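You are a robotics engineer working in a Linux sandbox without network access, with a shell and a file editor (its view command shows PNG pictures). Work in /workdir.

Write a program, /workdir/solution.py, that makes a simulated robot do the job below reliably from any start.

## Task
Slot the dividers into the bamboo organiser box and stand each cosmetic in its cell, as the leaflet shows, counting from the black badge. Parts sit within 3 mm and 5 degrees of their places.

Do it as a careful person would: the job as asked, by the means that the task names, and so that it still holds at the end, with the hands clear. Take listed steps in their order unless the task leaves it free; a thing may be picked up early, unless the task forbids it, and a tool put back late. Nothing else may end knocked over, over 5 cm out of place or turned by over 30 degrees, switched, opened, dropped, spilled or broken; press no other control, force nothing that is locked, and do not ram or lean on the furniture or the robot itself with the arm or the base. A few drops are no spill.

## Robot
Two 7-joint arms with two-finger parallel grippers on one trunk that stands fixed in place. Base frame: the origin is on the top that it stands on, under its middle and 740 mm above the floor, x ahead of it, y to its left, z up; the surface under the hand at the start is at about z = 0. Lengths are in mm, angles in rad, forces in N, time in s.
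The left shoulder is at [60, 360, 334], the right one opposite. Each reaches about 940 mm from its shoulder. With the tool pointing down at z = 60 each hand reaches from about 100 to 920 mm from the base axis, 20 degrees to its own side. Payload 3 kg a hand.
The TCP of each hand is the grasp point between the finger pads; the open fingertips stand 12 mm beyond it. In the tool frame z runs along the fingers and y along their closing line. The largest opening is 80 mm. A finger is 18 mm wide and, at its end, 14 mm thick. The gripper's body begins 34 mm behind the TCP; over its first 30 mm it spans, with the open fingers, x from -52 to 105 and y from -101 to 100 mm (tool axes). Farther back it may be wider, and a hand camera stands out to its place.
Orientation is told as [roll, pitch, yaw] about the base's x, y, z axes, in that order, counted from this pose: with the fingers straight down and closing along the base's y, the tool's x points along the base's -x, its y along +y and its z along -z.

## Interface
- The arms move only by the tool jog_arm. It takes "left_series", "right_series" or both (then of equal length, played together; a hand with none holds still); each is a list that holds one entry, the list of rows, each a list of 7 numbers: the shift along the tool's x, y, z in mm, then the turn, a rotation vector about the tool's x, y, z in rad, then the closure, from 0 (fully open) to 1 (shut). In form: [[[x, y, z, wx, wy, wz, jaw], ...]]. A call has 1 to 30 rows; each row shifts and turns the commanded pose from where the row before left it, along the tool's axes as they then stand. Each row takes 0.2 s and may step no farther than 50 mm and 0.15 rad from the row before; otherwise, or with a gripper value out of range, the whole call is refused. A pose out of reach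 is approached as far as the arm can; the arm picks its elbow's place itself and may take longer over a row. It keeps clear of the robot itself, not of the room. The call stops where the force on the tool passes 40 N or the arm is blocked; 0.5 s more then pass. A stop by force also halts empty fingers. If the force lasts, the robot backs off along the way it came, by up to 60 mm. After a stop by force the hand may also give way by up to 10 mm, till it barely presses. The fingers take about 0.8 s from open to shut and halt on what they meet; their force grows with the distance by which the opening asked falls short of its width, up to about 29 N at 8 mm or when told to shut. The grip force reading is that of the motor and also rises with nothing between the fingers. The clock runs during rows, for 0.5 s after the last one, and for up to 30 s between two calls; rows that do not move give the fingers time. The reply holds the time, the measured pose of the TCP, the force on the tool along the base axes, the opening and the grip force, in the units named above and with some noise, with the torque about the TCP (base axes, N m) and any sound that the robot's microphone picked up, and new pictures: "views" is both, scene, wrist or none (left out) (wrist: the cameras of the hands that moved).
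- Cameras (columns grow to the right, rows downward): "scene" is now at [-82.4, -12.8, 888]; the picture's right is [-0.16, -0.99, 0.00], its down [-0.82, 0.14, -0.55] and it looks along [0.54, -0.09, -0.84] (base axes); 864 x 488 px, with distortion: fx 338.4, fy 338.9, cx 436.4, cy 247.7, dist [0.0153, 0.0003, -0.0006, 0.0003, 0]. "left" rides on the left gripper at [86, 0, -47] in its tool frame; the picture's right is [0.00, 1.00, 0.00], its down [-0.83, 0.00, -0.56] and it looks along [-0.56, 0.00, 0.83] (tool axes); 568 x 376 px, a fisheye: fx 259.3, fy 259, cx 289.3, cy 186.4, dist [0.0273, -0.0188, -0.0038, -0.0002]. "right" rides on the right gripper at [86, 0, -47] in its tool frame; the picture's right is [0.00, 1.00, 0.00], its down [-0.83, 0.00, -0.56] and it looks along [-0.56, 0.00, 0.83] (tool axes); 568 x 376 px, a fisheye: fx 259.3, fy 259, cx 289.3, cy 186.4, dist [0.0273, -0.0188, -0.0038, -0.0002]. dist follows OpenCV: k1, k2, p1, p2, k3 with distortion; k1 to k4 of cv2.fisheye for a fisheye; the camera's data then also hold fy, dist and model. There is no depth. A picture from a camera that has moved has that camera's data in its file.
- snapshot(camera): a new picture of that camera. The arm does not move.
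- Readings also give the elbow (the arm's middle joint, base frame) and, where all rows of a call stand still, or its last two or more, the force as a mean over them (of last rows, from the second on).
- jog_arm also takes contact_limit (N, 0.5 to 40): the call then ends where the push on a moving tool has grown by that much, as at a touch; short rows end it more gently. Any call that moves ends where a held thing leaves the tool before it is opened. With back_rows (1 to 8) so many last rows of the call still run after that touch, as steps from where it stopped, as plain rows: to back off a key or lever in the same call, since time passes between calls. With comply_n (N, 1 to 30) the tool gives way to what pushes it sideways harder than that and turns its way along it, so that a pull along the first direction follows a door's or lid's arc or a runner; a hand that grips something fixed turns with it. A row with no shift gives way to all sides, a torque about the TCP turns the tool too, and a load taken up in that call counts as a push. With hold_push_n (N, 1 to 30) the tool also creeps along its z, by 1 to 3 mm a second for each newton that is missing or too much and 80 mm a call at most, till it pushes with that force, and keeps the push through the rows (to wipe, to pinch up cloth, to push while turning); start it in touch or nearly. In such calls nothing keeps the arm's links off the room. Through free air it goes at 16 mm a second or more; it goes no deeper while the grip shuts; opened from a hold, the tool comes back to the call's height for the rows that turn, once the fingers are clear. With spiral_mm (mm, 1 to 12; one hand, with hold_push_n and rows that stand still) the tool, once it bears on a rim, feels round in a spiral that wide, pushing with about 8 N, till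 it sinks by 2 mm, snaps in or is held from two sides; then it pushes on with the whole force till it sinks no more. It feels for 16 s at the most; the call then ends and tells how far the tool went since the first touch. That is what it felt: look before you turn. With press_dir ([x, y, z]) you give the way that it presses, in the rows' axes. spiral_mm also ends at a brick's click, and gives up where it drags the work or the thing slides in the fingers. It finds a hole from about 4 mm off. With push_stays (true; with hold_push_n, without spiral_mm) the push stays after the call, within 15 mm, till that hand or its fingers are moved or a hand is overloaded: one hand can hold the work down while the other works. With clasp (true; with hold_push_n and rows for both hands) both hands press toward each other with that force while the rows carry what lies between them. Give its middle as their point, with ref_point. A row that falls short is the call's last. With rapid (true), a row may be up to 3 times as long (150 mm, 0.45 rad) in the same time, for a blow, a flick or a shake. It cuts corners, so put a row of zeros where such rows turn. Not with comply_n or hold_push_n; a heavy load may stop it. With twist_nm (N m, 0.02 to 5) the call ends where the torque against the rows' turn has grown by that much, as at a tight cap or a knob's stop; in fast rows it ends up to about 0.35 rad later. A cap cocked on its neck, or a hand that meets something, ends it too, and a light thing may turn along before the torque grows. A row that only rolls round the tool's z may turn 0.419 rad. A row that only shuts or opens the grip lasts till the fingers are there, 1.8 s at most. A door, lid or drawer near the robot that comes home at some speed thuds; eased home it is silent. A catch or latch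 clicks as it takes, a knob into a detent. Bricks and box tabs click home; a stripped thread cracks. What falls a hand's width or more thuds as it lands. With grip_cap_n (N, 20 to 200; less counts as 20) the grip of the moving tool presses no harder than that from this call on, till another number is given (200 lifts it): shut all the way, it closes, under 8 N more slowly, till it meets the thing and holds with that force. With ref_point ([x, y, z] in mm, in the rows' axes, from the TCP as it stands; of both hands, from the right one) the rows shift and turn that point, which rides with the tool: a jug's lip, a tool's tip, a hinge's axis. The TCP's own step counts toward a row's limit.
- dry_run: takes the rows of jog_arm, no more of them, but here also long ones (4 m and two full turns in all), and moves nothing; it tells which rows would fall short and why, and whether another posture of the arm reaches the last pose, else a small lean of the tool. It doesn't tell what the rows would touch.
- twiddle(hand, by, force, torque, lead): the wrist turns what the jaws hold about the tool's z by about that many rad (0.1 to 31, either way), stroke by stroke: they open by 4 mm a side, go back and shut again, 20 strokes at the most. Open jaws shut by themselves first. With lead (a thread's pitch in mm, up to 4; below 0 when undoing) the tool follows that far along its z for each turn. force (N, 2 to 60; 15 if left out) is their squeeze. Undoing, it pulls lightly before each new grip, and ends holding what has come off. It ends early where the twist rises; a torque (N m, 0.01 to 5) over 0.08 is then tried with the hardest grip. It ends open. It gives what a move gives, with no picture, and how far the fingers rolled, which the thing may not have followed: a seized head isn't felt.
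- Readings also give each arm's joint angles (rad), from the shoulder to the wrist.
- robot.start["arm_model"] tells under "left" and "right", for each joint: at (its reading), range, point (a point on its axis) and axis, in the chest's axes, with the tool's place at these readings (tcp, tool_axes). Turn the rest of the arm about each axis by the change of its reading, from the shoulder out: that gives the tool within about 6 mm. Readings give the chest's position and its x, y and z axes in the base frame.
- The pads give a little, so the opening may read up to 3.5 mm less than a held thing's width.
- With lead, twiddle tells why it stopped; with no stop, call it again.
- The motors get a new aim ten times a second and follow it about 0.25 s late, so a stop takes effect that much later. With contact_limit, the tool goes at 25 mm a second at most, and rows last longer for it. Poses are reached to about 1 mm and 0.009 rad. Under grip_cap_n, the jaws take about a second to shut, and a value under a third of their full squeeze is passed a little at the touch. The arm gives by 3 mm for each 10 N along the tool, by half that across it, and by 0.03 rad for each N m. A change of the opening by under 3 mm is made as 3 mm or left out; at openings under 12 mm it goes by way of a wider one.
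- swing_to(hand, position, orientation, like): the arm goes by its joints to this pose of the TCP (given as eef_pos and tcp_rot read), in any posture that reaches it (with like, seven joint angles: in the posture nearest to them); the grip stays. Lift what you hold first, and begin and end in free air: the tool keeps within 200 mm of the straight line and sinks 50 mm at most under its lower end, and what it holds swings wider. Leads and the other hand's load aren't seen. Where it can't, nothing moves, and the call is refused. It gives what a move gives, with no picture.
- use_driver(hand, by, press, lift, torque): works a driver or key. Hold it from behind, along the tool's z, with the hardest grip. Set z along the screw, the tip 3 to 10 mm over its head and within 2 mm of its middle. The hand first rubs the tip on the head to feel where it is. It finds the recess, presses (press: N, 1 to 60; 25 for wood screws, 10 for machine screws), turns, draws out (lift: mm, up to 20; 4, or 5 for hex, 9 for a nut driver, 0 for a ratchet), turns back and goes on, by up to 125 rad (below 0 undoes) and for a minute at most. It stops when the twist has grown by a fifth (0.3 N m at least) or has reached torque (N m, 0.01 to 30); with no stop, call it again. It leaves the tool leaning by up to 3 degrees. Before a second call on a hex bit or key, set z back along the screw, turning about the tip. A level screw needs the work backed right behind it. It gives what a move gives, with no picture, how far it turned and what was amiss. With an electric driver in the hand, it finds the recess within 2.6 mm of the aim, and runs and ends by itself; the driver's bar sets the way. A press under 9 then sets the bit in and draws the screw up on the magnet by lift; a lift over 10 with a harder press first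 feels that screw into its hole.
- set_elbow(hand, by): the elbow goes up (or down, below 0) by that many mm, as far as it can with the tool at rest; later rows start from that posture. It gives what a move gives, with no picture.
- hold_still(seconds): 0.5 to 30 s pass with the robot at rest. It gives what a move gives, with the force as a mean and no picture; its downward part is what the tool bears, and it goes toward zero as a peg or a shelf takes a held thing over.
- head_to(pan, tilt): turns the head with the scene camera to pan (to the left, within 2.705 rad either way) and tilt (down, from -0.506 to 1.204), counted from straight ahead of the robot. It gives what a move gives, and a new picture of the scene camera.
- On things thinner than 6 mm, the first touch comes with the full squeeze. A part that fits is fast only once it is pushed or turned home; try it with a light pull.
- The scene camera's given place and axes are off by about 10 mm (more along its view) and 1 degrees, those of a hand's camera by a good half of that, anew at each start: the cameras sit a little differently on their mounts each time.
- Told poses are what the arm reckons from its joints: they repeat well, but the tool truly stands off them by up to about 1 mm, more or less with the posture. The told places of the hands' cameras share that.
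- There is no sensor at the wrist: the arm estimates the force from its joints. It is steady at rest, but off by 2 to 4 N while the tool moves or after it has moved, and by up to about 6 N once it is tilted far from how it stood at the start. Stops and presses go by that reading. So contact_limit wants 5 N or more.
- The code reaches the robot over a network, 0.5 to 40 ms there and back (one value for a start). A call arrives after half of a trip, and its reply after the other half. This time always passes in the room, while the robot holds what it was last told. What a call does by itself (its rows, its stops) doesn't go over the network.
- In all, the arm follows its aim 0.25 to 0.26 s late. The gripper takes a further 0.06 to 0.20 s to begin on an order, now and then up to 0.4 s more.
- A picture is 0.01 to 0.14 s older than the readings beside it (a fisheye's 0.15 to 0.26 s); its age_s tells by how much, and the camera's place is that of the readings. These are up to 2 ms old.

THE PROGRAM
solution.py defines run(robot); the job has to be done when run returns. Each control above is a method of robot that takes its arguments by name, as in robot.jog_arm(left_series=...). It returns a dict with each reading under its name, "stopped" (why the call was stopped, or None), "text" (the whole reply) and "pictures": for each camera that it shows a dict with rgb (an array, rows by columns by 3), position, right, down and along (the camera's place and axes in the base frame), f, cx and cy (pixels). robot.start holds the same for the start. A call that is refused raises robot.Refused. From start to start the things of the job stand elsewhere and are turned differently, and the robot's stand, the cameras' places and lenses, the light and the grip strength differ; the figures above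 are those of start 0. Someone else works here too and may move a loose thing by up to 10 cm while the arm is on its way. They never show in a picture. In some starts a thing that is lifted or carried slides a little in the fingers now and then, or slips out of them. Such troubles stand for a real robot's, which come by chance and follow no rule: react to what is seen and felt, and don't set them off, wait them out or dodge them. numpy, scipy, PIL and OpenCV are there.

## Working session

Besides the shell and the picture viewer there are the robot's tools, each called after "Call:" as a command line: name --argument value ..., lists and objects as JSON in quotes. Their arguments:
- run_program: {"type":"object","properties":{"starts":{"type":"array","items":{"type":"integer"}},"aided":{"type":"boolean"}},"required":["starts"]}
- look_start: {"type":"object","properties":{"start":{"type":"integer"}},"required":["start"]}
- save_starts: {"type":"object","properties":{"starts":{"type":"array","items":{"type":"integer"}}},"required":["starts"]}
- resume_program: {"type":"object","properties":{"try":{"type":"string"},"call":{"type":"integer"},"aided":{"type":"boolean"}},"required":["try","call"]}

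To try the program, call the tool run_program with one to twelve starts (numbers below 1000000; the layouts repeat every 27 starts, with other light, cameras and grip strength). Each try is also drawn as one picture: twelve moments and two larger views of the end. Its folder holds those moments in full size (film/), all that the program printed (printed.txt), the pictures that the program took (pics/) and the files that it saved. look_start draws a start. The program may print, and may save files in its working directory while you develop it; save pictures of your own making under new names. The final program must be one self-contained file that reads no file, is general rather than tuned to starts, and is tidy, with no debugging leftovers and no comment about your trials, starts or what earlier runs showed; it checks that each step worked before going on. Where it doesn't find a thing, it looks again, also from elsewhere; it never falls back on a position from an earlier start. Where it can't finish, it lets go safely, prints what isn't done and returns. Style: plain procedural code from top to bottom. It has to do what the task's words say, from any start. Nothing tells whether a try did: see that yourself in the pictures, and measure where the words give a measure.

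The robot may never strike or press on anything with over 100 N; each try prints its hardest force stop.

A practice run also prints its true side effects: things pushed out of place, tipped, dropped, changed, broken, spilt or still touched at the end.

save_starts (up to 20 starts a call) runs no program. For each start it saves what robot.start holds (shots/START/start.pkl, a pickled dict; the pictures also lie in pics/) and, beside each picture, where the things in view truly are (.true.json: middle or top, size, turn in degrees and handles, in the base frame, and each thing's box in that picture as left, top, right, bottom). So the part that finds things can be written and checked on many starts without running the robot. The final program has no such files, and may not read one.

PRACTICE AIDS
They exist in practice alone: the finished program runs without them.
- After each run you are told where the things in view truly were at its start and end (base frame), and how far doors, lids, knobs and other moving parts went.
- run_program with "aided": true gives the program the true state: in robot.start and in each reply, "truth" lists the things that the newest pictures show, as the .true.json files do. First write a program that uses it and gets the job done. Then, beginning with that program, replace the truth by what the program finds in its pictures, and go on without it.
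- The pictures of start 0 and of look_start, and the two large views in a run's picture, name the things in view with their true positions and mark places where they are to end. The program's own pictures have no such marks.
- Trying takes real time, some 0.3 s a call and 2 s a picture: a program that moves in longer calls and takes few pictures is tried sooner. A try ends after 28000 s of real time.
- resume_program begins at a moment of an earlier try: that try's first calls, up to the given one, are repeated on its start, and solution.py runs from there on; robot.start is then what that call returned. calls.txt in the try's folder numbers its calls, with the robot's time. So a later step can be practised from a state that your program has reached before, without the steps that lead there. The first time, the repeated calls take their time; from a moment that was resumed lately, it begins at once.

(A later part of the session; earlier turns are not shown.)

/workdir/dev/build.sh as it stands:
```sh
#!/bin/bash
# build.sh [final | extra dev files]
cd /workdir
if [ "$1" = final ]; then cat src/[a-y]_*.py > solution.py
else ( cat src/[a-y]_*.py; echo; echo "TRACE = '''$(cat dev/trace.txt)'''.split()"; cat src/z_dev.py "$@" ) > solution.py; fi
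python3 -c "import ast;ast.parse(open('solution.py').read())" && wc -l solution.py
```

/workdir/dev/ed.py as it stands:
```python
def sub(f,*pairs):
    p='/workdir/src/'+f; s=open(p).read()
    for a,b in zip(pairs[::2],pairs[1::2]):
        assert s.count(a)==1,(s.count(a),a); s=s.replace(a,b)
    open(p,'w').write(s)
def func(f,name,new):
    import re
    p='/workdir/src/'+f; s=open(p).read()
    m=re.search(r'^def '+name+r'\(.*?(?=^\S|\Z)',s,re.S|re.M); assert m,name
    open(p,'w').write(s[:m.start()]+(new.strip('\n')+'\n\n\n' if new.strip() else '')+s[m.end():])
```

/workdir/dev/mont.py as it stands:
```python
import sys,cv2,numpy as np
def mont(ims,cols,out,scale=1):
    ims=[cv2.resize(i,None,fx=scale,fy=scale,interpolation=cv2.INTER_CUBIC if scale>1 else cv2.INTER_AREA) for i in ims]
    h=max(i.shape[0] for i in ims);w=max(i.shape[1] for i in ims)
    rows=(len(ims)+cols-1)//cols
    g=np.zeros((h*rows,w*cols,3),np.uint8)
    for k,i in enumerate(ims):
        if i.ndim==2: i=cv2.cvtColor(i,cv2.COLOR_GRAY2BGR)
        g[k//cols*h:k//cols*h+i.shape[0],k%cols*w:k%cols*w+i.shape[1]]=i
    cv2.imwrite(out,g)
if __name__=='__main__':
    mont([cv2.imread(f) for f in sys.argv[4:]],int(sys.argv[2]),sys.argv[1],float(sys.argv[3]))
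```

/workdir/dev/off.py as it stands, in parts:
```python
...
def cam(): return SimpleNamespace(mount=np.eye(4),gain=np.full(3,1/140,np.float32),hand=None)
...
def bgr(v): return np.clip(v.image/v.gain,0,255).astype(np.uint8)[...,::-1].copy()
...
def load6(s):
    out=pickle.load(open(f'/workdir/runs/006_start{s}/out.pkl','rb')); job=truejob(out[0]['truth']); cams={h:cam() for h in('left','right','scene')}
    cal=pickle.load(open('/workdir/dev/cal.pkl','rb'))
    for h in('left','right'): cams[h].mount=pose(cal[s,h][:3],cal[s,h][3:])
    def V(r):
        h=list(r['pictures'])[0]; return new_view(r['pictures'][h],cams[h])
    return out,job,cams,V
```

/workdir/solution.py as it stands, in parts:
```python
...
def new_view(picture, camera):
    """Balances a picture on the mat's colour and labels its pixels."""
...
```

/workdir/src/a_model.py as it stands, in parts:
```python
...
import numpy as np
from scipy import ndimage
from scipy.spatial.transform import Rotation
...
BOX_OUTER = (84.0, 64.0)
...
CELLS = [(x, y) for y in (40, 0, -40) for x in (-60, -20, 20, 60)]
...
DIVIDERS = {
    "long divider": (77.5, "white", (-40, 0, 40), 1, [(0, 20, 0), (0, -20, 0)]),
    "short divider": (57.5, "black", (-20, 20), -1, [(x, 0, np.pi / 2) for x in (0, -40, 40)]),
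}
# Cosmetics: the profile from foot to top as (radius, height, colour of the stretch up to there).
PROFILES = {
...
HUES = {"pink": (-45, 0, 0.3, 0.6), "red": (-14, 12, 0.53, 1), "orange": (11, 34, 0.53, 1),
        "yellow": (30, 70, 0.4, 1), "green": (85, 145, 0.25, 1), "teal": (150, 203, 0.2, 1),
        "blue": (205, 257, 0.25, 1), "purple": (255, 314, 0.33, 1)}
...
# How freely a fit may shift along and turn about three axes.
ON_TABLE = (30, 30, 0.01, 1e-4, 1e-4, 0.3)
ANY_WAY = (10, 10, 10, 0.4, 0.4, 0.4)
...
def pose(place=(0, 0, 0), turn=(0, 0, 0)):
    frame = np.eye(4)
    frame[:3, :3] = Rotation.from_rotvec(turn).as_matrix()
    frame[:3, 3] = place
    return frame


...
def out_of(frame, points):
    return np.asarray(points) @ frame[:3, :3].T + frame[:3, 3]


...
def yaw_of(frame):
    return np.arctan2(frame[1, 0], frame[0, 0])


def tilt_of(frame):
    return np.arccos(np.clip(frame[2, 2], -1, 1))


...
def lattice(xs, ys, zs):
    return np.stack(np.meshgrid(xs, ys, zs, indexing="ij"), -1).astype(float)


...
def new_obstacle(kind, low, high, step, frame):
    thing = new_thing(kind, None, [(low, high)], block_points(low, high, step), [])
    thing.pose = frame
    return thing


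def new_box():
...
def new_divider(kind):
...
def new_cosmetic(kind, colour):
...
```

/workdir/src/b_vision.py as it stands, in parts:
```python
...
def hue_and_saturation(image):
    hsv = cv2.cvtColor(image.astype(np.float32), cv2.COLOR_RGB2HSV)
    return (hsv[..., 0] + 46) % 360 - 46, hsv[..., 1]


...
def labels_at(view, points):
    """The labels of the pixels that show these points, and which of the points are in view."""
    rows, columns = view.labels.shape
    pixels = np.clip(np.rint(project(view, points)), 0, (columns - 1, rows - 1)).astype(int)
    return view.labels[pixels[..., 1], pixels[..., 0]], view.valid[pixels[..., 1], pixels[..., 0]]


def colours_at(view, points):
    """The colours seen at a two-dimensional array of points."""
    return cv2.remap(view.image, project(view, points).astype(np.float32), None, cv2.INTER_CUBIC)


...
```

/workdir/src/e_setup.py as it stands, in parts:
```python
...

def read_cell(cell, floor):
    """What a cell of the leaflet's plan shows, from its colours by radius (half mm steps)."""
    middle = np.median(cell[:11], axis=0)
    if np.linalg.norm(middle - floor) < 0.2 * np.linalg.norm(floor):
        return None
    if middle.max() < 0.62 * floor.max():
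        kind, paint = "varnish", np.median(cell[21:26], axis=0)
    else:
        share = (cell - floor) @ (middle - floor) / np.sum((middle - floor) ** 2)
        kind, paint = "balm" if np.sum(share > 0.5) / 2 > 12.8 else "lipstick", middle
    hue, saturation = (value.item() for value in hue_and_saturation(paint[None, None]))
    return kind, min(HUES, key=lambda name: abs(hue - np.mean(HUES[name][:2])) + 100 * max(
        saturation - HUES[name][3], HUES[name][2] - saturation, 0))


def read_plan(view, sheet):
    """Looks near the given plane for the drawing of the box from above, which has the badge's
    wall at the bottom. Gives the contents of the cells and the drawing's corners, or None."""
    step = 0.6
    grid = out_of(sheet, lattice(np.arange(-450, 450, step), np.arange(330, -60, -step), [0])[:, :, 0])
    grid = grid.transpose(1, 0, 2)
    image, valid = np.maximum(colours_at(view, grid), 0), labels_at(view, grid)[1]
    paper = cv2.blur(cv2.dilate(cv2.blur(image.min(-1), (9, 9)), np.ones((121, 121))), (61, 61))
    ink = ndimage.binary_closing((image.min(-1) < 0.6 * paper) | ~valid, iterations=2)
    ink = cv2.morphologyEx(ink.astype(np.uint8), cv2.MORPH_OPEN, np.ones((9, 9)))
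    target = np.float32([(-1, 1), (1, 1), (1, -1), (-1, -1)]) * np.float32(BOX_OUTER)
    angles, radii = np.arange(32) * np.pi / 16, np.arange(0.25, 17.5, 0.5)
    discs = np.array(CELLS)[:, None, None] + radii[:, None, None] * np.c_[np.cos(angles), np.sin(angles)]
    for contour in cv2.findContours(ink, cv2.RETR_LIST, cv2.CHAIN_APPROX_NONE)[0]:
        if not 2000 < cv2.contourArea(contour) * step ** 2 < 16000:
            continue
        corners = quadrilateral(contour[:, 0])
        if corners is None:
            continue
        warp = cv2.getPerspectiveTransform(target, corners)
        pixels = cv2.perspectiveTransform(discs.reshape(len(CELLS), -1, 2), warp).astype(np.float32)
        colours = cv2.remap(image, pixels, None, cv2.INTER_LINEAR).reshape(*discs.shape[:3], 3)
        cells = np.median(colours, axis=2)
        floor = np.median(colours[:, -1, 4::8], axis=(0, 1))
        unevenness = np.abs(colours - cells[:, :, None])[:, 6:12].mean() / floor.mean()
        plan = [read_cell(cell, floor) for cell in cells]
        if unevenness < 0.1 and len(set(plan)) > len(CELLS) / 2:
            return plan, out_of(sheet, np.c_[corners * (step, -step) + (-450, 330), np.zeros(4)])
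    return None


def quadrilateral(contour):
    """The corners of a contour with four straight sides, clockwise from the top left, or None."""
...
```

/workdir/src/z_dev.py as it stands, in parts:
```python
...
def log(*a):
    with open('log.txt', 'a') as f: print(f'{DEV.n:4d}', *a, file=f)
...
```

Call:
run_program --starts '[2,7]' --aided true

```text
start 2: the program ran to its end; ended at 27 s after 20 calls; force stops 0; side effects: none; picture: runs/008_start2/film.png
truly, at the start (base frame, mm): bamboo organiser box middle [560.0, -100.0, 29.0], turned 90.0 degrees; long divider middle [620.0, -330.0, 26.0], turned 90.0 degrees; long divider middle [565.0, -330.0, 26.0], turned 90.0 degrees; short divider middle [505.0, -330.0, 26.0], turned 90.0 degrees; short divider middle [450.0, -330.0, 26.0], turned 90.0 degrees; short divider middle [395.0, -330.0, 26.0], turned 90.0 degrees; nail varnish middle [540.0, 120.0, 45.0], turned 90.0 degrees; nail varnish middle [390.0, 50.0, 45.0], turned 90.0 degrees; nail varnish middle [615.0, 50.0, 45.0], turned 90.0 degrees; nail varnish middle [465.0, 120.0, 45.0], turned 90.0 degrees; lipstick tube middle [615.0, 190.0, 46.0], turned 90.0 degrees; lipstick tube middle [465.0, 50.0, 46.0], turned 90.0 degrees; lipstick tube middle [390.0, 120.0, 46.0], turned 90.0 degrees; balm stick middle [465.0, 190.0, 39.0], turned 90.0 degrees; balm stick middle [540.0, 50.0, 39.0], turned 90.0 degrees; balm stick middle [615.0, 120.0, 39.0], turned 90.0 degrees
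truly, at the end (base frame, mm): bamboo organiser box middle [560.0, -100.0, 29.0], turned 90.0 degrees; long divider middle [620.0, -330.0, 26.0], turned 90.0 degrees; long divider middle [565.0, -330.0, 26.0], turned 90.0 degrees; short divider middle [505.0, -330.0, 26.0], turned 90.0 degrees; short divider middle [450.0, -330.0, 26.0], turned 90.0 degrees; short divider middle [395.0, -330.0, 26.0], turned 90.0 degrees; nail varnish middle [540.0, 120.0, 45.0], turned 90.0 degrees; nail varnish middle [390.0, 50.0, 45.0], turned 90.0 degrees; nail varnish middle [615.0, 50.0, 45.0], turned 90.0 degrees; nail varnish middle [465.0, 120.0, 45.0], turned 90.0 degrees; lipstick tube middle [615.0, 190.0, 46.0], turned 90.0 degrees; lipstick tube middle [465.0, 50.0, 46.0], turned 90.0 degrees; lipstick tube middle [390.0, 120.0, 46.0], turned 90.0 degrees; balm stick middle [465.0, 190.0, 39.0], turned 90.0 degrees; balm stick middle [540.0, 50.0, 39.0], turned 90.0 degrees; balm stick middle [615.0, 120.0, 39.0], turned 90.0 degrees
^^^^^
  File "solution.py", line 858, in g
    try: r = f(*a, **k)
             ~^^^^^^^^^
  File "solution.py", line 693, in calibrate
    if len(views) >= 4 and all(fit(job, [view], box, box.pose, FIXED, [2])[1] > 0.7 for view in views):
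                           ~~~^^^^^^^^^^^^^^^^^^^^^^^^^^^^^^^^^^^^^^^^^^^^^^^^^^^^^^^^^^^^^^^^^^^^^^^^
  File "solution.py", line 693, in <genexpr>
    if len(views) >= 4 and all(fit(job, [view], box, box.pose, FIXED, [2])[1] > 0.7 for view in views):
                                                               ^^^^^
NameError: name 'FIXED' is not defined

start 7: the program ran to its end; ended at 30 s after 22 calls; force stops 0; side effects: none; picture: runs/008_start7/film.png
truly, at the start (base frame, mm): bamboo organiser box middle [467.0, -28.0, 29.0], turned 135.0 degrees; long divider middle [672.0, -148.0, 26.0], turned 135.0 degrees; long divider middle [633.0, -187.0, 26.0], turned 135.0 degrees; short divider middle [590.0, -230.0, 26.0], turned 135.0 degrees; short divider middle [552.0, -269.0, 26.0], turned 135.0 degrees; short divider middle [513.0, -308.0, 26.0], turned 135.0 degrees; nail varnish middle [297.0, 113.0, 45.0], turned 135.0 degrees; nail varnish middle [240.0, -42.0, 45.0], turned 135.0 degrees; nail varnish middle [400.0, 117.0, 45.0], turned 135.0 degrees; nail varnish middle [244.0, 60.0, 45.0], turned 135.0 degrees; lipstick tube middle [301.0, 216.0, 46.0], turned 135.0 degrees; lipstick tube middle [293.0, 11.0, 46.0], turned 135.0 degrees; lipstick tube middle [191.0, 7.0, 46.0], turned 135.0 degrees; balm stick middle [194.0, 110.0, 39.0], turned 135.0 degrees; balm stick middle [346.0, 64.0, 39.0], turned 135.0 degrees; balm stick middle [350.0, 166.0, 39.0], turned 135.0 degrees
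truly, at the end (base frame, mm): bamboo organiser box middle [467.0, -28.0, 29.0], turned 135.0 degrees; long divider middle [672.0, -148.0, 26.0], turned 135.0 degrees; long divider middle [633.0, -187.0, 26.0], turned 135.0 degrees; short divider middle [590.0, -230.0, 26.0], turned 135.0 degrees; short divider middle [552.0, -269.0, 26.0], turned 135.0 degrees; short divider middle [513.0, -308.0, 26.0], turned 135.0 degrees; nail varnish middle [297.0, 113.0, 45.0], turned 135.0 degrees; nail varnish middle [240.0, -42.0, 45.0], turned 135.0 degrees; nail varnish middle [400.0, 117.0, 45.0], turned 135.0 degrees; nail varnish middle [244.0, 60.0, 45.0], turned 135.0 degrees; lipstick tube middle [301.0, 216.0, 46.0], turned 135.0 degrees; lipstick tube middle [293.0, 11.0, 46.0], turned 135.0 degrees; lipstick tube middle [191.0, 7.0, 46.0], turned 135.0 degrees; balm stick middle [194.0, 110.0, 39.0], turned 135.0 degrees; balm stick middle [346.0, 64.0, 39.0], turned 135.0 degrees; balm stick middle [350.0, 166.0, 39.0], turned 135.0 degrees
^^^^^
  File "solution.py", line 858, in g
    try: r = f(*a, **k)
             ~^^^^^^^^^
  File "solution.py", line 693, in calibrate
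    if len(views) >= 4 and all(fit(job, [view], box, box.pose, FIXED, [2])[1] > 0.7 for view in views):
                           ~~~^^^^^^^^^^^^^^^^^^^^^^^^^^^^^^^^^^^^^^^^^^^^^^^^^^^^^^^^^^^^^^^^^^^^^^^^
  File "solution.py", line 693, in <genexpr>
    if len(views) >= 4 and all(fit(job, [view], box, box.pose, FIXED, [2])[1] > 0.7 for view in views):
                                                               ^^^^^
NameError: name 'FIXED' is not defined
```

```bash
cd /workdir && python3 - <<'E'
exec(open('dev/ed.py').read())
sub('a_model.py','ON_TABLE = (','FIXED = (0.5, 0.5, 0.01, 1e-4, 1e-4, 0.003)\nON_TABLE = (')
E
cat > dev/lint.py <<'E'
import ast,symtable,builtins,sys
src=open('/workdir/solution.py').read(); top=symtable.symtable(src,'s','exec')
G={s.get_name() for s in top.get_symbols() if s.is_assigned() or s.is_imported()}|set(dir(builtins))
def walk(t):
    for s in t.get_symbols():
        if s.is_global() and s.is_referenced() and s.get_name() not in G: print('undefined',s.get_name(),'in',t.get_name())
    for c in t.get_children(): walk(c)
walk(top)
tree=ast.parse(src); used={n.id for n in ast.walk(tree) if isinstance(n,ast.Name) and isinstance(n.ctx,ast.Load)}
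print('unused:',[g for g in G-set(dir(builtins))-used if g!='run'])
for f in tree.body:
    if isinstance(f,ast.FunctionDef):
        st={n.id for n in ast.walk(f) if isinstance(n,ast.Name) and isinstance(n.ctx,ast.Store)}|{a.arg for a in f.args.args}; ld={n.id for n in ast.walk(f) if isinstance(n,ast.Name) and isinstance(n.ctx,ast.Load)}
        if st-ld-{'_'}: print('unused in',f.name,st-ld-{'_'})
        if st&(G-set(dir(builtins)))-{'_'}: print('shadows in',f.name,st&(G-set(dir(builtins))))
E
sed -i 's|^python3 -c.*|python3 dev/lint.py \&\& wc -l solution.py|' dev/build.sh; dev/build.sh; cat runs/008_start*/log.txt | grep -v '^ *File\|\^\^' | head -30
cat >> dev/off.py <<'E'
def mkjob(s):
    job=SimpleNamespace(box=new_box(),parts=[],fixtures=[],arms=[],level=s['level'],mat=s['mat'],mat_half=s['mat_half']); job.box.pose=s['box']
    for k,c,p,g,pl in s['parts']:
        t=new_divider(k) if k in DIVIDERS else new_cosmetic(k,c); t.pose,t.goal,t.placed=p,g,pl; job.parts.append(t)
    for k,b,p in s['fixtures']: job.fixtures.append(new_obstacle(k,*b[0],12 if k=='leaflet' else 4,p))
    return job
def loadrun(d):
    d=glob.glob(f'/workdir/runs/{d}')[0]; o=pickle.load(open(d+'/out.pkl','rb'))
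    for r in o['pics']: r['dir']=d
    return o
def V(r,mount=None):
    h=list(r['pictures'])[0]; p=dict(r['pictures'][h]); p['rgb']=cv2.imread(f"{r['dir']}/pics/{r['n']:03d}_{h}.png")[...,::-1]
    c=cam()
    if h!='scene': c.mount=r['job']['arms'][h][1] if mount is None else mount
    return new_view(p,c)
E
```

```text
unused: ['STEPS', 'BOX_DEPTH', 'ON_TABLE', 'ANY_WAY', 'new_divider', 'STRAIGHT_DOWN', 'likeness', 'sys', 'new_cosmetic', 'backed']
shadows in new_box {'y', 'x'}
shadows in new_divider {'y', 'x'}
shadows in new_cosmetic {'i'}
shadows in label_pixels {'name'}
shadows in new_arm {'name'}
shadows in told_pose {'name'}
shadows in find_workplace {'y', 'x'}
shadows in quadrilateral {'y', 'x'}
shadows in overview {'i'}
shadows in brief {'y', 'x'}
shadows in traced {'name'}
895 solution.py
   3 spot_mat ((v)) -> True 0.0s
   3 spot_box ((v)) -> <[537. -90.  47.] y88.8 t0.0> 0.6s
   7 spot_box ((v)) -> <[ 561. -105.   47.] y88.8 t0.0> 0.7s
  11   dry look left hand would fall short: row 3 (row 3: the arm is stretched; short by 27.0 mm and 0.314 rad; no clear postu
  20 Traceback (most recent call last):
    try: _run(Spy(robot))
    job.box.pose[2, 3] = np.mean([calibrate(job, arm) for arm in job.arms])
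    try: r = f(*a, **k)
    if len(views) >= 4 and all(fit(job, [view], box, box.pose, FIXED, [2])[1] > 0.7 for view in views):
    if len(views) >= 4 and all(fit(job, [view], box, box.pose, FIXED, [2])[1] > 0.7 for view in views):
NameError: name 'FIXED' is not defined

  20 END clock 27.4 cpu 2 pics 6
   3 spot_mat ((v)) -> True 0.0s
   3 spot_box ((v)) -> <[486. -12.  47.] y134.6 t0.0> 0.6s
   7 spot_box ((v)) -> <[468. -30.  47.] y134.6 t0.0> 0.7s
  22 Traceback (most recent call last):
    try: _run(Spy(robot))
    job.box.pose[2, 3] = np.mean([calibrate(job, arm) for arm in job.arms])
    try: r = f(*a, **k)
    if len(views) >= 4 and all(fit(job, [view], box, box.pose, FIXED, [2])[1] > 0.7 for view in views):
    if len(views) >= 4 and all(fit(job, [view], box, box.pose, FIXED, [2])[1] > 0.7 for view in views):
NameError: name 'FIXED' is not defined

  22 END clock 29.9 cpu 2 pics 7
```

Call:
run_program --starts '[2,7]' --aided true

```text
start 2: the program ran to its end; ended at 146 s after 105 calls; force stops 0; side effects: none; picture: runs/009_start2/film.png
truly, at the start (base frame, mm): bamboo organiser box middle [560.0, -100.0, 29.0], turned 90.0 degrees; long divider middle [620.0, -330.0, 26.0], turned 90.0 degrees; long divider middle [565.0, -330.0, 26.0], turned 90.0 degrees; short divider middle [505.0, -330.0, 26.0], turned 90.0 degrees; short divider middle [450.0, -330.0, 26.0], turned 90.0 degrees; short divider middle [395.0, -330.0, 26.0], turned 90.0 degrees; nail varnish middle [540.0, 120.0, 45.0], turned 90.0 degrees; nail varnish middle [390.0, 50.0, 45.0], turned 90.0 degrees; nail varnish middle [615.0, 50.0, 45.0], turned 90.0 degrees; nail varnish middle [465.0, 120.0, 45.0], turned 90.0 degrees; lipstick tube middle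 [615.0, 190.0, 46.0], turned 90.0 degrees; lipstick tube middle [465.0, 50.0, 46.0], turned 90.0 degrees; lipstick tube middle [390.0, 120.0, 46.0], turned 90.0 degrees; balm stick middle [465.0, 190.0, 39.0], turned 90.0 degrees; balm stick middle [540.0, 50.0, 39.0], turned 90.0 degrees; balm stick middle [615.0, 120.0, 39.0], turned 90.0 degrees
truly, at the end (base frame, mm): bamboo organiser box middle [560.0, -100.0, 29.0], turned 90.0 degrees; long divider middle [620.0, -330.0, 26.0], turned 90.0 degrees; long divider middle [565.0, -330.0, 26.0], turned 90.0 degrees; short divider middle [505.0, -330.0, 26.0], turned 90.0 degrees; short divider middle [450.0, -330.0, 26.0], turned 90.0 degrees; short divider middle [395.0, -330.0, 26.0], turned 90.0 degrees; nail varnish middle [540.0, 120.0, 45.0], turned 90.0 degrees; nail varnish middle [390.0, 50.0, 45.0], turned 90.0 degrees; nail varnish middle [615.0, 50.0, 45.0], turned 90.0 degrees; nail varnish middle [465.0, 120.0, 45.0], turned 90.0 degrees; lipstick tube middle [615.0, 190.0, 46.0], turned 90.0 degrees; lipstick tube middle [465.0, 50.0, 46.0], turned 90.0 degrees; lipstick tube middle [390.0, 120.0, 46.0], turned 90.0 degrees; balm stick middle [465.0, 190.0, 39.0], turned 90.0 degrees; balm stick middle [540.0, 50.0, 39.0], turned 90.0 degrees; balm stick middle [615.0, 120.0, 39.0], turned 90.0 degrees

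start 7: the program ran to its end; ended at 125 s after 86 calls; force stops 0; side effects: none; picture: runs/009_start7/film.png
truly, at the start (base frame, mm): bamboo organiser box middle [467.0, -28.0, 29.0], turned 135.0 degrees; long divider middle [672.0, -148.0, 26.0], turned 135.0 degrees; long divider middle [633.0, -187.0, 26.0], turned 135.0 degrees; short divider middle [590.0, -230.0, 26.0], turned 135.0 degrees; short divider middle [552.0, -269.0, 26.0], turned 135.0 degrees; short divider middle [513.0, -308.0, 26.0], turned 135.0 degrees; nail varnish middle [297.0, 113.0, 45.0], turned 135.0 degrees; nail varnish middle [240.0, -42.0, 45.0], turned 135.0 degrees; nail varnish middle [400.0, 117.0, 45.0], turned 135.0 degrees; nail varnish middle [244.0, 60.0, 45.0], turned 135.0 degrees; lipstick tube middle [301.0, 216.0, 46.0], turned 135.0 degrees; lipstick tube middle [293.0, 11.0, 46.0], turned 135.0 degrees; lipstick tube middle [191.0, 7.0, 46.0], turned 135.0 degrees; balm stick middle [194.0, 110.0, 39.0], turned 135.0 degrees; balm stick middle [346.0, 64.0, 39.0], turned 135.0 degrees; balm stick middle [350.0, 166.0, 39.0], turned 135.0 degrees
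truly, at the end (base frame, mm): bamboo organiser box middle [467.0, -28.0, 29.0], turned 135.0 degrees; long divider middle [672.0, -148.0, 26.0], turned 135.0 degrees; long divider middle [633.0, -187.0, 26.0], turned 135.0 degrees; short divider middle [590.0, -230.0, 26.0], turned 135.0 degrees; short divider middle [552.0, -269.0, 26.0], turned 135.0 degrees; short divider middle [513.0, -308.0, 26.0], turned 135.0 degrees; nail varnish middle [297.0, 113.0, 45.0], turned 135.0 degrees; nail varnish middle [240.0, -42.0, 45.0], turned 135.0 degrees; nail varnish middle [400.0, 117.0, 45.0], turned 135.0 degrees; nail varnish middle [244.0, 60.0, 45.0], turned 135.0 degrees; lipstick tube middle [301.0, 216.0, 46.0], turned 135.0 degrees; lipstick tube middle [293.0, 11.0, 46.0], turned 135.0 degrees; lipstick tube middle [191.0, 7.0, 46.0], turned 135.0 degrees; balm stick middle [194.0, 110.0, 39.0], turned 135.0 degrees; balm stick middle [346.0, 64.0, 39.0], turned 135.0 degrees; balm stick middle [350.0, 166.0, 39.0], turned 135.0 degrees
```

```bash
cd /workdir && cut -c1-330 runs/009_start*/log.txt; ls runs/009_start2/pics | tail -3
```

```text
   3 spot_mat ((v)) -> True 0.0s
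   3 spot_box ((v)) -> <[537. -90.  47.] y88.8 t0.0> 0.7s
   7 spot_box ((v)) -> <[ 558. -105.   47.] y88.8 t0.0> 0.6s
  11   dry look left hand would fall short: row 3 (row 3: the arm is stretched; short by 27.0 mm and 0.297 rad; no clear postu
  20 calibrate (left) -> 49.79 1.1s
  24 spot_box ((v)) -> <[ 564. -105.   47.] y88.8 t0.0> 0.7s
  39 calibrate (right) -> 49.59 1.2s
  45 find_badge () -> None 0.1s
  50 read_plan (<[284.6 -84.9   5. ] y88.9 t59.0>) -> (((varnish,red),(varnish,teal),(varnish,purple),(varnish,yellow),(lipstick,pink),(balm,red),None,(lipstick,orange),(balm,green),None,(balm,blue),(lipstick,yellow)),arr) 0.3s
  53 read_plan (<[284.6 -84.9   5. ] y88.9 t59.0>) -> None 0.3s
  56 read_plan (<[284.6 -84.9   5. ] y88.9 t59.0>) -> (((varnish,red),(varnish,teal),(varnish,purple),(varnish,yellow),(lipstick,pink),(lipstick,red),None,(lipstick,orange),(balm,green),(balm,orange),(balm,blue),(lipstick,yellow)),arr) 0.3s
  59 read_plan (<[284.6 -84.9   5. ] y88.9 t59.0>) -> (((varnish,red),(varnish,teal),(varnish,purple),(varnish,yellow),(lipstick,pink),(balm,red),(balm,orange),(balm,orange),(balm,green),(balm,orange),(balm,blue),(lipstick,yellow)),arr) 0.3s
  62 read_plan (<[284.6 -84.9   5. ] y88.9 t59.0>) -> None 0.2s
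  65 read_plan (<[284.6 -84.9   5. ] y88.9 t59.0>) -> (((varnish,red),(balm,teal),(varnish,orange),(balm,orange),(lipstick,pink),(balm,red),None,None,(balm,green),(balm,orange),(balm,blue),(lipstick,yellow)),arr) 0.2s
  71 read_plan (<[284.6 -84.9   5. ] y88.9 t59.0>) -> (((varnish,red),(varnish,teal),(varnish,purple),(varnish,yellow),(lipstick,pink),(lipstick,red),None,(lipstick,orange),(balm,green),None,(balm,blue),(lipstick,yellow)),arr) 0.3s
  77 read_plan (<[284.6 -84.9   5. ] y88.9 t59.0>) -> (((varnish,red),(varnish,teal),(varnish,purple),(varnish,yellow),(lipstick,pink),(lipstick,red),None,(lipstick,orange),(balm,green),None,(balm,blue),(lipstick,yellow)),arr) 0.3s
  80 read_plan (<[284.6 -84.9   5. ] y88.9 t59.0>) -> (((varnish,red),(varnish,teal),(varnish,purple),(varnish,yellow),(lipstick,pink),(lipstick,red),None,(lipstick,orange),(balm,green),None,(balm,blue),(lipstick,yellow)),arr) 0.3s
  80 read_leaflet () -> ((varnish,red),(varnish,teal),(varnish,purple),(varnish,yellow),(lipstick,pink),(lipstick,red),None,(lipstick,orange),(balm,green),None,(balm,blue),(lipstick,yellow)) 2.9s
 105 END clock 146.2 cpu 6 pics 31
   3 spot_mat ((v)) -> True 0.0s
   3 spot_box ((v)) -> <[486. -12.  47.] y134.6 t0.0> 0.6s
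   7 spot_box ((v)) -> <[468. -30.  47.] y134.6 t0.0> 0.7s
  22 calibrate (left) -> 49.84 1.2s
  26 spot_box ((v)) -> <[459. -30.  47.] y134.6 t0.0> 0.7s
  41 calibrate (right) -> 49.03 1.2s
  49 find_badge () -> None 0.1s
  53 read_plan (<[ 311.5 -193.9    5. ] y135.9 t59.0>) -> (((varnish,red),(varnish,teal),(varnish,purple),(varnish,yellow),(lipstick,pink),(lipstick,red),None,(lipstick,orange),(balm,green),None,(balm,blue),(lipstick,yellow)),arr) 0.3s
  56 read_plan (<[ 311.5 -193.9    5. ] y135.9 t59.0>) -> (((varnish,red),(varnish,teal),(varnish,purple),(varnish,yellow),(lipstick,pink),(lipstick,red),None,(lipstick,orange),(balm,green),None,(balm,blue),(lipstick,yellow)),arr) 0.3s
  59 read_plan (<[ 311.5 -193.9    5. ] y135.9 t59.0>) -> (((varnish,red),(varnish,teal),(varnish,purple),(varnish,yellow),(lipstick,pink),(lipstick,red),None,(lipstick,orange),(balm,green),None,(balm,blue),(lipstick,yellow)),arr) 0.3s
  59 read_leaflet () -> ((varnish,red),(varnish,teal),(varnish,purple),(varnish,yellow),(lipstick,pink),(lipstick,red),None,(lipstick,orange),(balm,green),None,(balm,blue),(lipstick,yellow)) 1.0s
  86 END clock 125.2 cpu 5 pics 26
122_right.png
125_right.json
125_right.png
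```

```bash
cd /workdir && sed -i 's/; ld=/; ld=/; /shadows/d' dev/lint.py && head -12 runs/009_start2/calls.txt | tr '\n' ';'; python3 - <<'E'
s=open('dev/off.py').read()
s=s.replace("    for r in o['pics']: r['dir']=d\n","    fs=sorted([f for f in glob.glob(d+'/pics/*.png') if '/000_' not in f],key=lambda f:int(f.split('/')[-1].split('_')[0]))\n    if len(fs)!=len(o['pics']): print('pics',len(fs),len(o['pics']))\n    for r,f in zip(o['pics'],fs): r['file']=f\n").replace('''cv2.imread(f"{r['dir']}/pics/{r['n']:03d}_{h}.png")''',"cv2.imread(r['file'])")
open('dev/off.py','w').write(s)
E
cat > dev/t.py <<'E'
exec(open('/workdir/dev/off.py').read())
ims=[]
for d in('009_start2','009_start7'):
    o=loadrun(d)
    L=[r for r in o['pics'] if 'read_leaflet' in r['stack']]; B=[r for r in o['pics'] if 'find_badge' in r['stack']]
    ims+=[bgr(V(r)) for r in (B+L[:5] if d[-1]=='2' else L[:2])]
mont(ims,3,'/workdir/dev/m.png')
E
python3 dev/t.py
```

```text
1 2.9 s jog_arm;2 5.7 s jog_arm;3 5.7 s snapshot;4 6.5 s dry_run;5 13.2 s jog_arm;6 13.9 s jog_arm;7 13.9 s snapshot;8 14.6 s dry_run;9 17.8 s jog_arm;10 17.8 s snapshot;11 17.9 s dry_run;12 17.9 s dry_run;
```

View /workdir/dev/m.png

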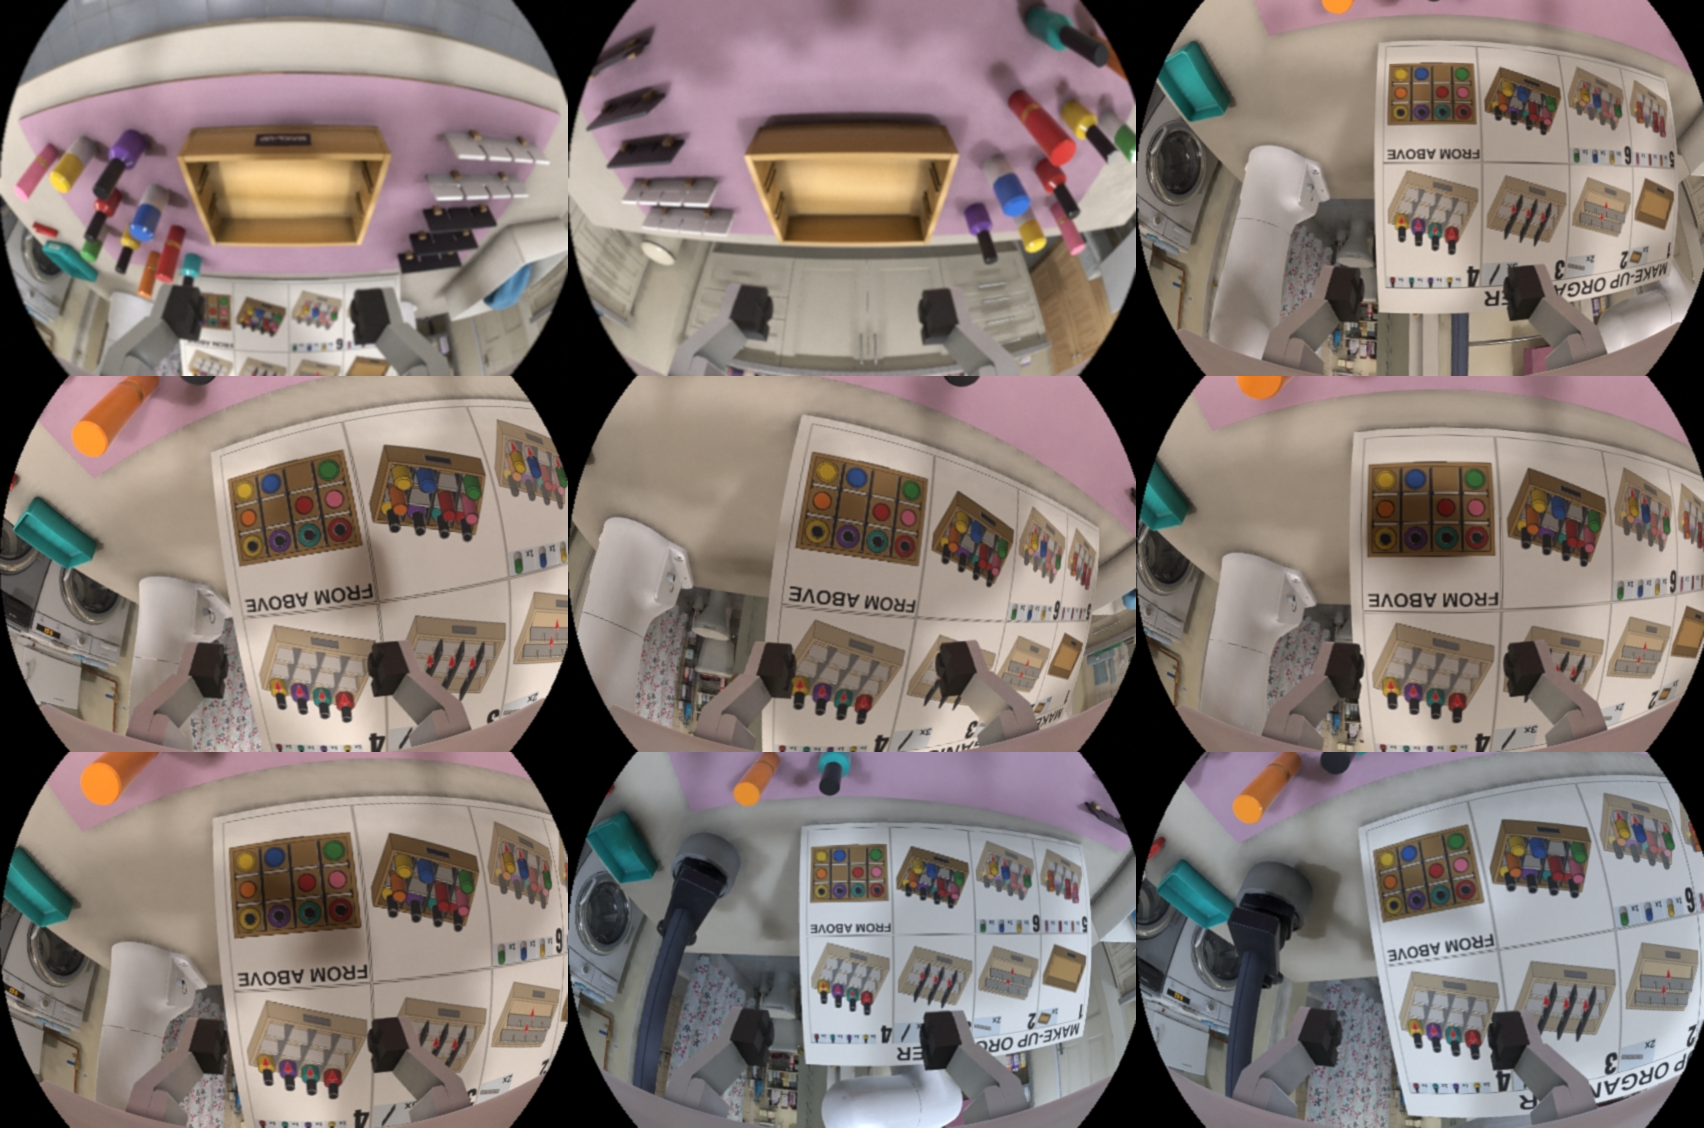

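```bash
cd /workdir && python3 - <<'E'
exec(open('dev/ed.py').read())
sub('a_model.py','''# Cosmetics: the profile''','''KIT = [(kind, colour) for kind, colours in (("varnish", "red teal purple yellow"), ("lipstick", "pink red orange"),
                                            ("balm", "green blue yellow")) for colour in colours.split()]
# Cosmetics: the profile''')
func('e_setup.py','read_cell','''
def match_cells(colours):
    """Gives each cosmetic its cell from the plan's colours by cell, radius (mm) and angle, or None."""
    middle, ring, floor = (np.median(zone, axis=(1, 2)) for zone in
                           (colours[:, :6], colours[:, 10:13], colours[:, 18:21, 4::8]))
    contrast = np.linalg.norm(np.log((middle + 0.05) / (floor + 0.05)), axis=1)
    capped = np.ptp(middle, axis=1) < 0.5 * np.ptp(ring, axis=1)
    hue, saturation = hue_and_saturation(np.where(capped[:, None], ring, middle)[None])
    costs = np.vstack([np.abs(hue - np.mean(HUES[colour][:2])) + 30 * np.abs(saturation - np.mean(HUES[colour][2:]))
                       + 50 * (capped != (kind == "varnish")) + 200 * np.maximum(0.3 - contrast, 0)
                       for kind, colour in KIT])
    rows, cells = optimize.linear_sum_assignment(costs)
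    if DBG: print(hue,saturation,contrast,np.ptp(middle, axis=1)/np.ptp(ring, axis=1),costs[rows, cells],sep='\\n')
    if costs[rows, cells].max() > 40 or np.delete(contrast, cells).max() > contrast[cells].min():
        return None
    return [CELLS[cell] for cell in cells]
''')
func('e_setup.py','read_plan','''
def read_plan(view, sheet):
    """Looks near the given plane for the drawing of the box from above, which has the badge's
    wall at the bottom. Gives the cell of each cosmetic and the drawing's corners, or None."""
    step = 0.6
    grid = out_of(sheet, lattice(np.arange(-450, 450, step), np.arange(330, -60, -step), [0])[:, :, 0])
    grid = grid.transpose(1, 0, 2)
    image, valid = np.maximum(colours_at(view, grid), 0), labels_at(view, grid)[1]
    saturation = hue_and_saturation(cv2.GaussianBlur(image, (0, 0), 1))[1]
    target = np.float32([(-1, 1), (1, 1), (1, -1), (-1, -1)]) * np.float32(BOX_OUTER)
    angles = np.arange(32) * np.pi / 16
    discs = np.array(CELLS)[:, None, None] + np.arange(21)[:, None, None] * np.c_[np.cos(angles), np.sin(angles)]
    for least in (0.28, 0.34, 0.22, 0.4, 0.46):
        ink = cv2.morphologyEx(np.uint8((saturation > least) & valid), cv2.MORPH_CLOSE, np.ones((5, 5)))
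        ink = cv2.morphologyEx(ink, cv2.MORPH_OPEN, np.ones((5, 5)))
        for contour in cv2.findContours(ink, cv2.RETR_LIST, cv2.CHAIN_APPROX_NONE)[0]:
            corners = quadrilateral(contour[:, 0]) if 2000 < cv2.contourArea(contour) * step ** 2 < 16000 else None
            if corners is None:
                continue
            warp = cv2.getPerspectiveTransform(target, corners)
            pixels = cv2.perspectiveTransform(discs.reshape(len(CELLS), -1, 2), warp).astype(np.float32)
            plan = match_cells(cv2.remap(image, pixels, None, cv2.INTER_LINEAR).reshape(*discs.shape[:3], 3))
            if plan:
                return plan, out_of(sheet, np.c_[corners * (step, -step) + (-450, 330), np.zeros(4)])
    return None
''')
sub('a_model.py','from scipy import ndimage','from scipy import ndimage, optimize')
E
cat > dev/t.py <<'E'
exec(open('/workdir/dev/off.py').read())
for d in('009_start2','009_start7'):
    o=loadrun(d)
    for i,r in enumerate([r for r in o['pics'] if 'read_leaflet' in r['stack']]):
        DBG=i==(3 if d[-1]=='2' else 1)
        job=mkjob(r['job']); sheet=job.mat@pose((0,job.mat_half[1]+30,0),(1.03,0,0)); p=read_plan(V(r),sheet)
        print(d,i,p and ([CELLS.index(c) for c in p[0]],np.linalg.norm(p[1]-np.roll(p[1],1,0),axis=1)))
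    print(job.mat_half,o['job']['fixtures'][0][2][:3,3],np.degrees([yaw_of(o['job']['fixtures'][0][2]),tilt_of(o['job']['fixtures'][0][2])]))
DBG=0
for s in (0,1,2,3,7,10):
    out,job,cams,V6=load6(s); sheet=job.box.pose@pose((0,252,-42),(1.03,0,0)); p=read_plan(V6([r for r in out if r['tag']=='leaflet'][0]),sheet)
    print(s,p and ([CELLS.index(c) for c in p[0]],np.linalg.norm(p[1]-np.roll(p[1],1,0),axis=1)))
mont([bgr(V(r)) for r in o['pics'] if 'overview' in r['stack']],4,'/workdir/dev/m.png',.7)
E
python3 dev/t.py; sed -i '/if DBG/d' src/e_setup.py
```

```text
009_start2 0 ([0, 1, 2, 3, 4, 5, 7, 8, 10, 11], array([72.6 , 96.79, 71.9 , 95.32]))
009_start2 1 ([0, 1, 2, 3, 4, 5, 7, 8, 10, 11], array([75.97, 99.31, 74.33, 98.17]))
009_start2 2 ([0, 1, 2, 3, 4, 5, 7, 8, 10, 11], array([ 75.52, 100.65,  75.46,  99.41]))
[[  1.52 161.89 298.59  39.08 -10.71   2.76  30.22  22.07 118.99  31.85 221.09  43.26]]
[[0.61 0.47 0.4  0.72 0.5  0.78 0.62 0.83 0.46 0.49 0.61 0.75]]
[1.15 1.38 1.28 1.29 0.56 0.86 0.07 0.5  0.65 0.02 1.03 0.54]
[0.05 0.23 0.28 0.09 1.72 1.52 0.99 1.7  1.31 0.99 1.42 1.33]
[ 7.08 18.64 21.94 11.58 13.39  4.09  2.42  8.81 10.38  8.14]
009_start2 3 ([0, 1, 2, 3, 4, 5, 7, 8, 10, 11], array([ 75.66, 100.3 ,  74.84,  98.89]))
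009_start2 4 ([0, 1, 2, 3, 4, 5, 7, 8, 10, 11], array([75.96, 99.56, 74.31, 98.89]))
009_start2 5 ([0, 1, 2, 3, 4, 5, 7, 8, 10, 11], array([ 75.47, 100.46,  75.17,  99.  ]))
009_start2 6 ([0, 1, 2, 3, 4, 5, 7, 8, 10, 11], array([71.42, 93.76, 71.37, 92.87]))
009_start2 7 ([0, 1, 2, 3, 4, 5, 7, 8, 10, 11], array([76.43, 99.68, 74.8 , 98.78]))
009_start2 8 ([0, 1, 2, 3, 4, 5, 7, 8, 10, 11], array([ 75.93, 100.9 ,  75.22,  99.39]))
[344.33 167.63] [274.63  50.62  60.42] [89.89 60.4 ]
009_start7 0 ([0, 1, 2, 3, 4, 5, 7, 8, 10, 11], array([61.8 , 80.96, 60.8 , 81.48]))
[[186.2  181.18 181.71 181.68 180.6  179.79 181.34 181.79 178.8  178.94 178.85 179.4 ]]
[[0.43 0.73 0.77 0.76 0.46 0.67 0.68 0.71 0.57 0.66 0.65 0.66]]
[0.08 0.31 0.07 0.05 0.08 0.05 0.12 0.21 0.14 0.07 0.05 0.03]
[0.97 1.1  1.01 1.   0.96 1.01 0.98 1.02 1.07 1.   0.99 1.  ]
[233.31  85.7  189.92 226.35 246.97 232.98 205.92 113.8   94.11 151.17]
[[  0.3  172.6  276.81  41.54 -13.68  -0.41  32.14  21.89 121.31  32.33 221.15  44.68]]
[[0.54 0.42 0.36 0.57 0.48 0.67 0.48 0.74 0.46 0.48 0.63 0.71]]
[1.21 1.23 1.22 1.24 0.61 0.69 0.05 0.48 0.67 0.06 1.01 0.56]
[0.06 0.07 0.09 0.03 1.86 1.62 0.99 1.78 1.35 1.   1.5  1.38]
[ 7.95  9.34 16.72 12.34  9.6   3.47  1.26 11.14  9.86  5.61]
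009_start7 1 ([0, 1, 2, 3, 4, 5, 7, 8, 10, 11], array([60.39, 78.47, 58.78, 77.51]))
009_start7 2 ([0, 1, 2, 3, 4, 5, 7, 8, 10, 11], array([60.16, 79.89, 59.09, 79.32]))
[344.13 167.98] [ 164.5  -138.11   60.59] [138.98  60.69]
0 ([0, 1, 2, 3, 4, 5, 7, 8, 10, 11], array([65.21, 84.6 , 63.87, 84.61]))
1 ([0, 1, 2, 3, 4, 5, 7, 8, 10, 11], array([65.57, 86.44, 64.72, 85.6 ]))
2 ([0, 1, 2, 3, 4, 5, 7, 8, 10, 11], array([66.6 , 87.61, 66.6 , 87.6 ]))
3 ([0, 1, 2, 3, 4, 5, 7, 8, 10, 11], array([70.34, 94.05, 70.99, 93.5 ]))
7 ([0, 1, 2, 3, 4, 5, 7, 8, 10, 11], array([66.3 , 85.94, 64.87, 85.28]))
10 ([0, 1, 2, 3, 4, 5, 7, 8, 10, 11], array([67.32, 86.94, 65.83, 87.77]))
```

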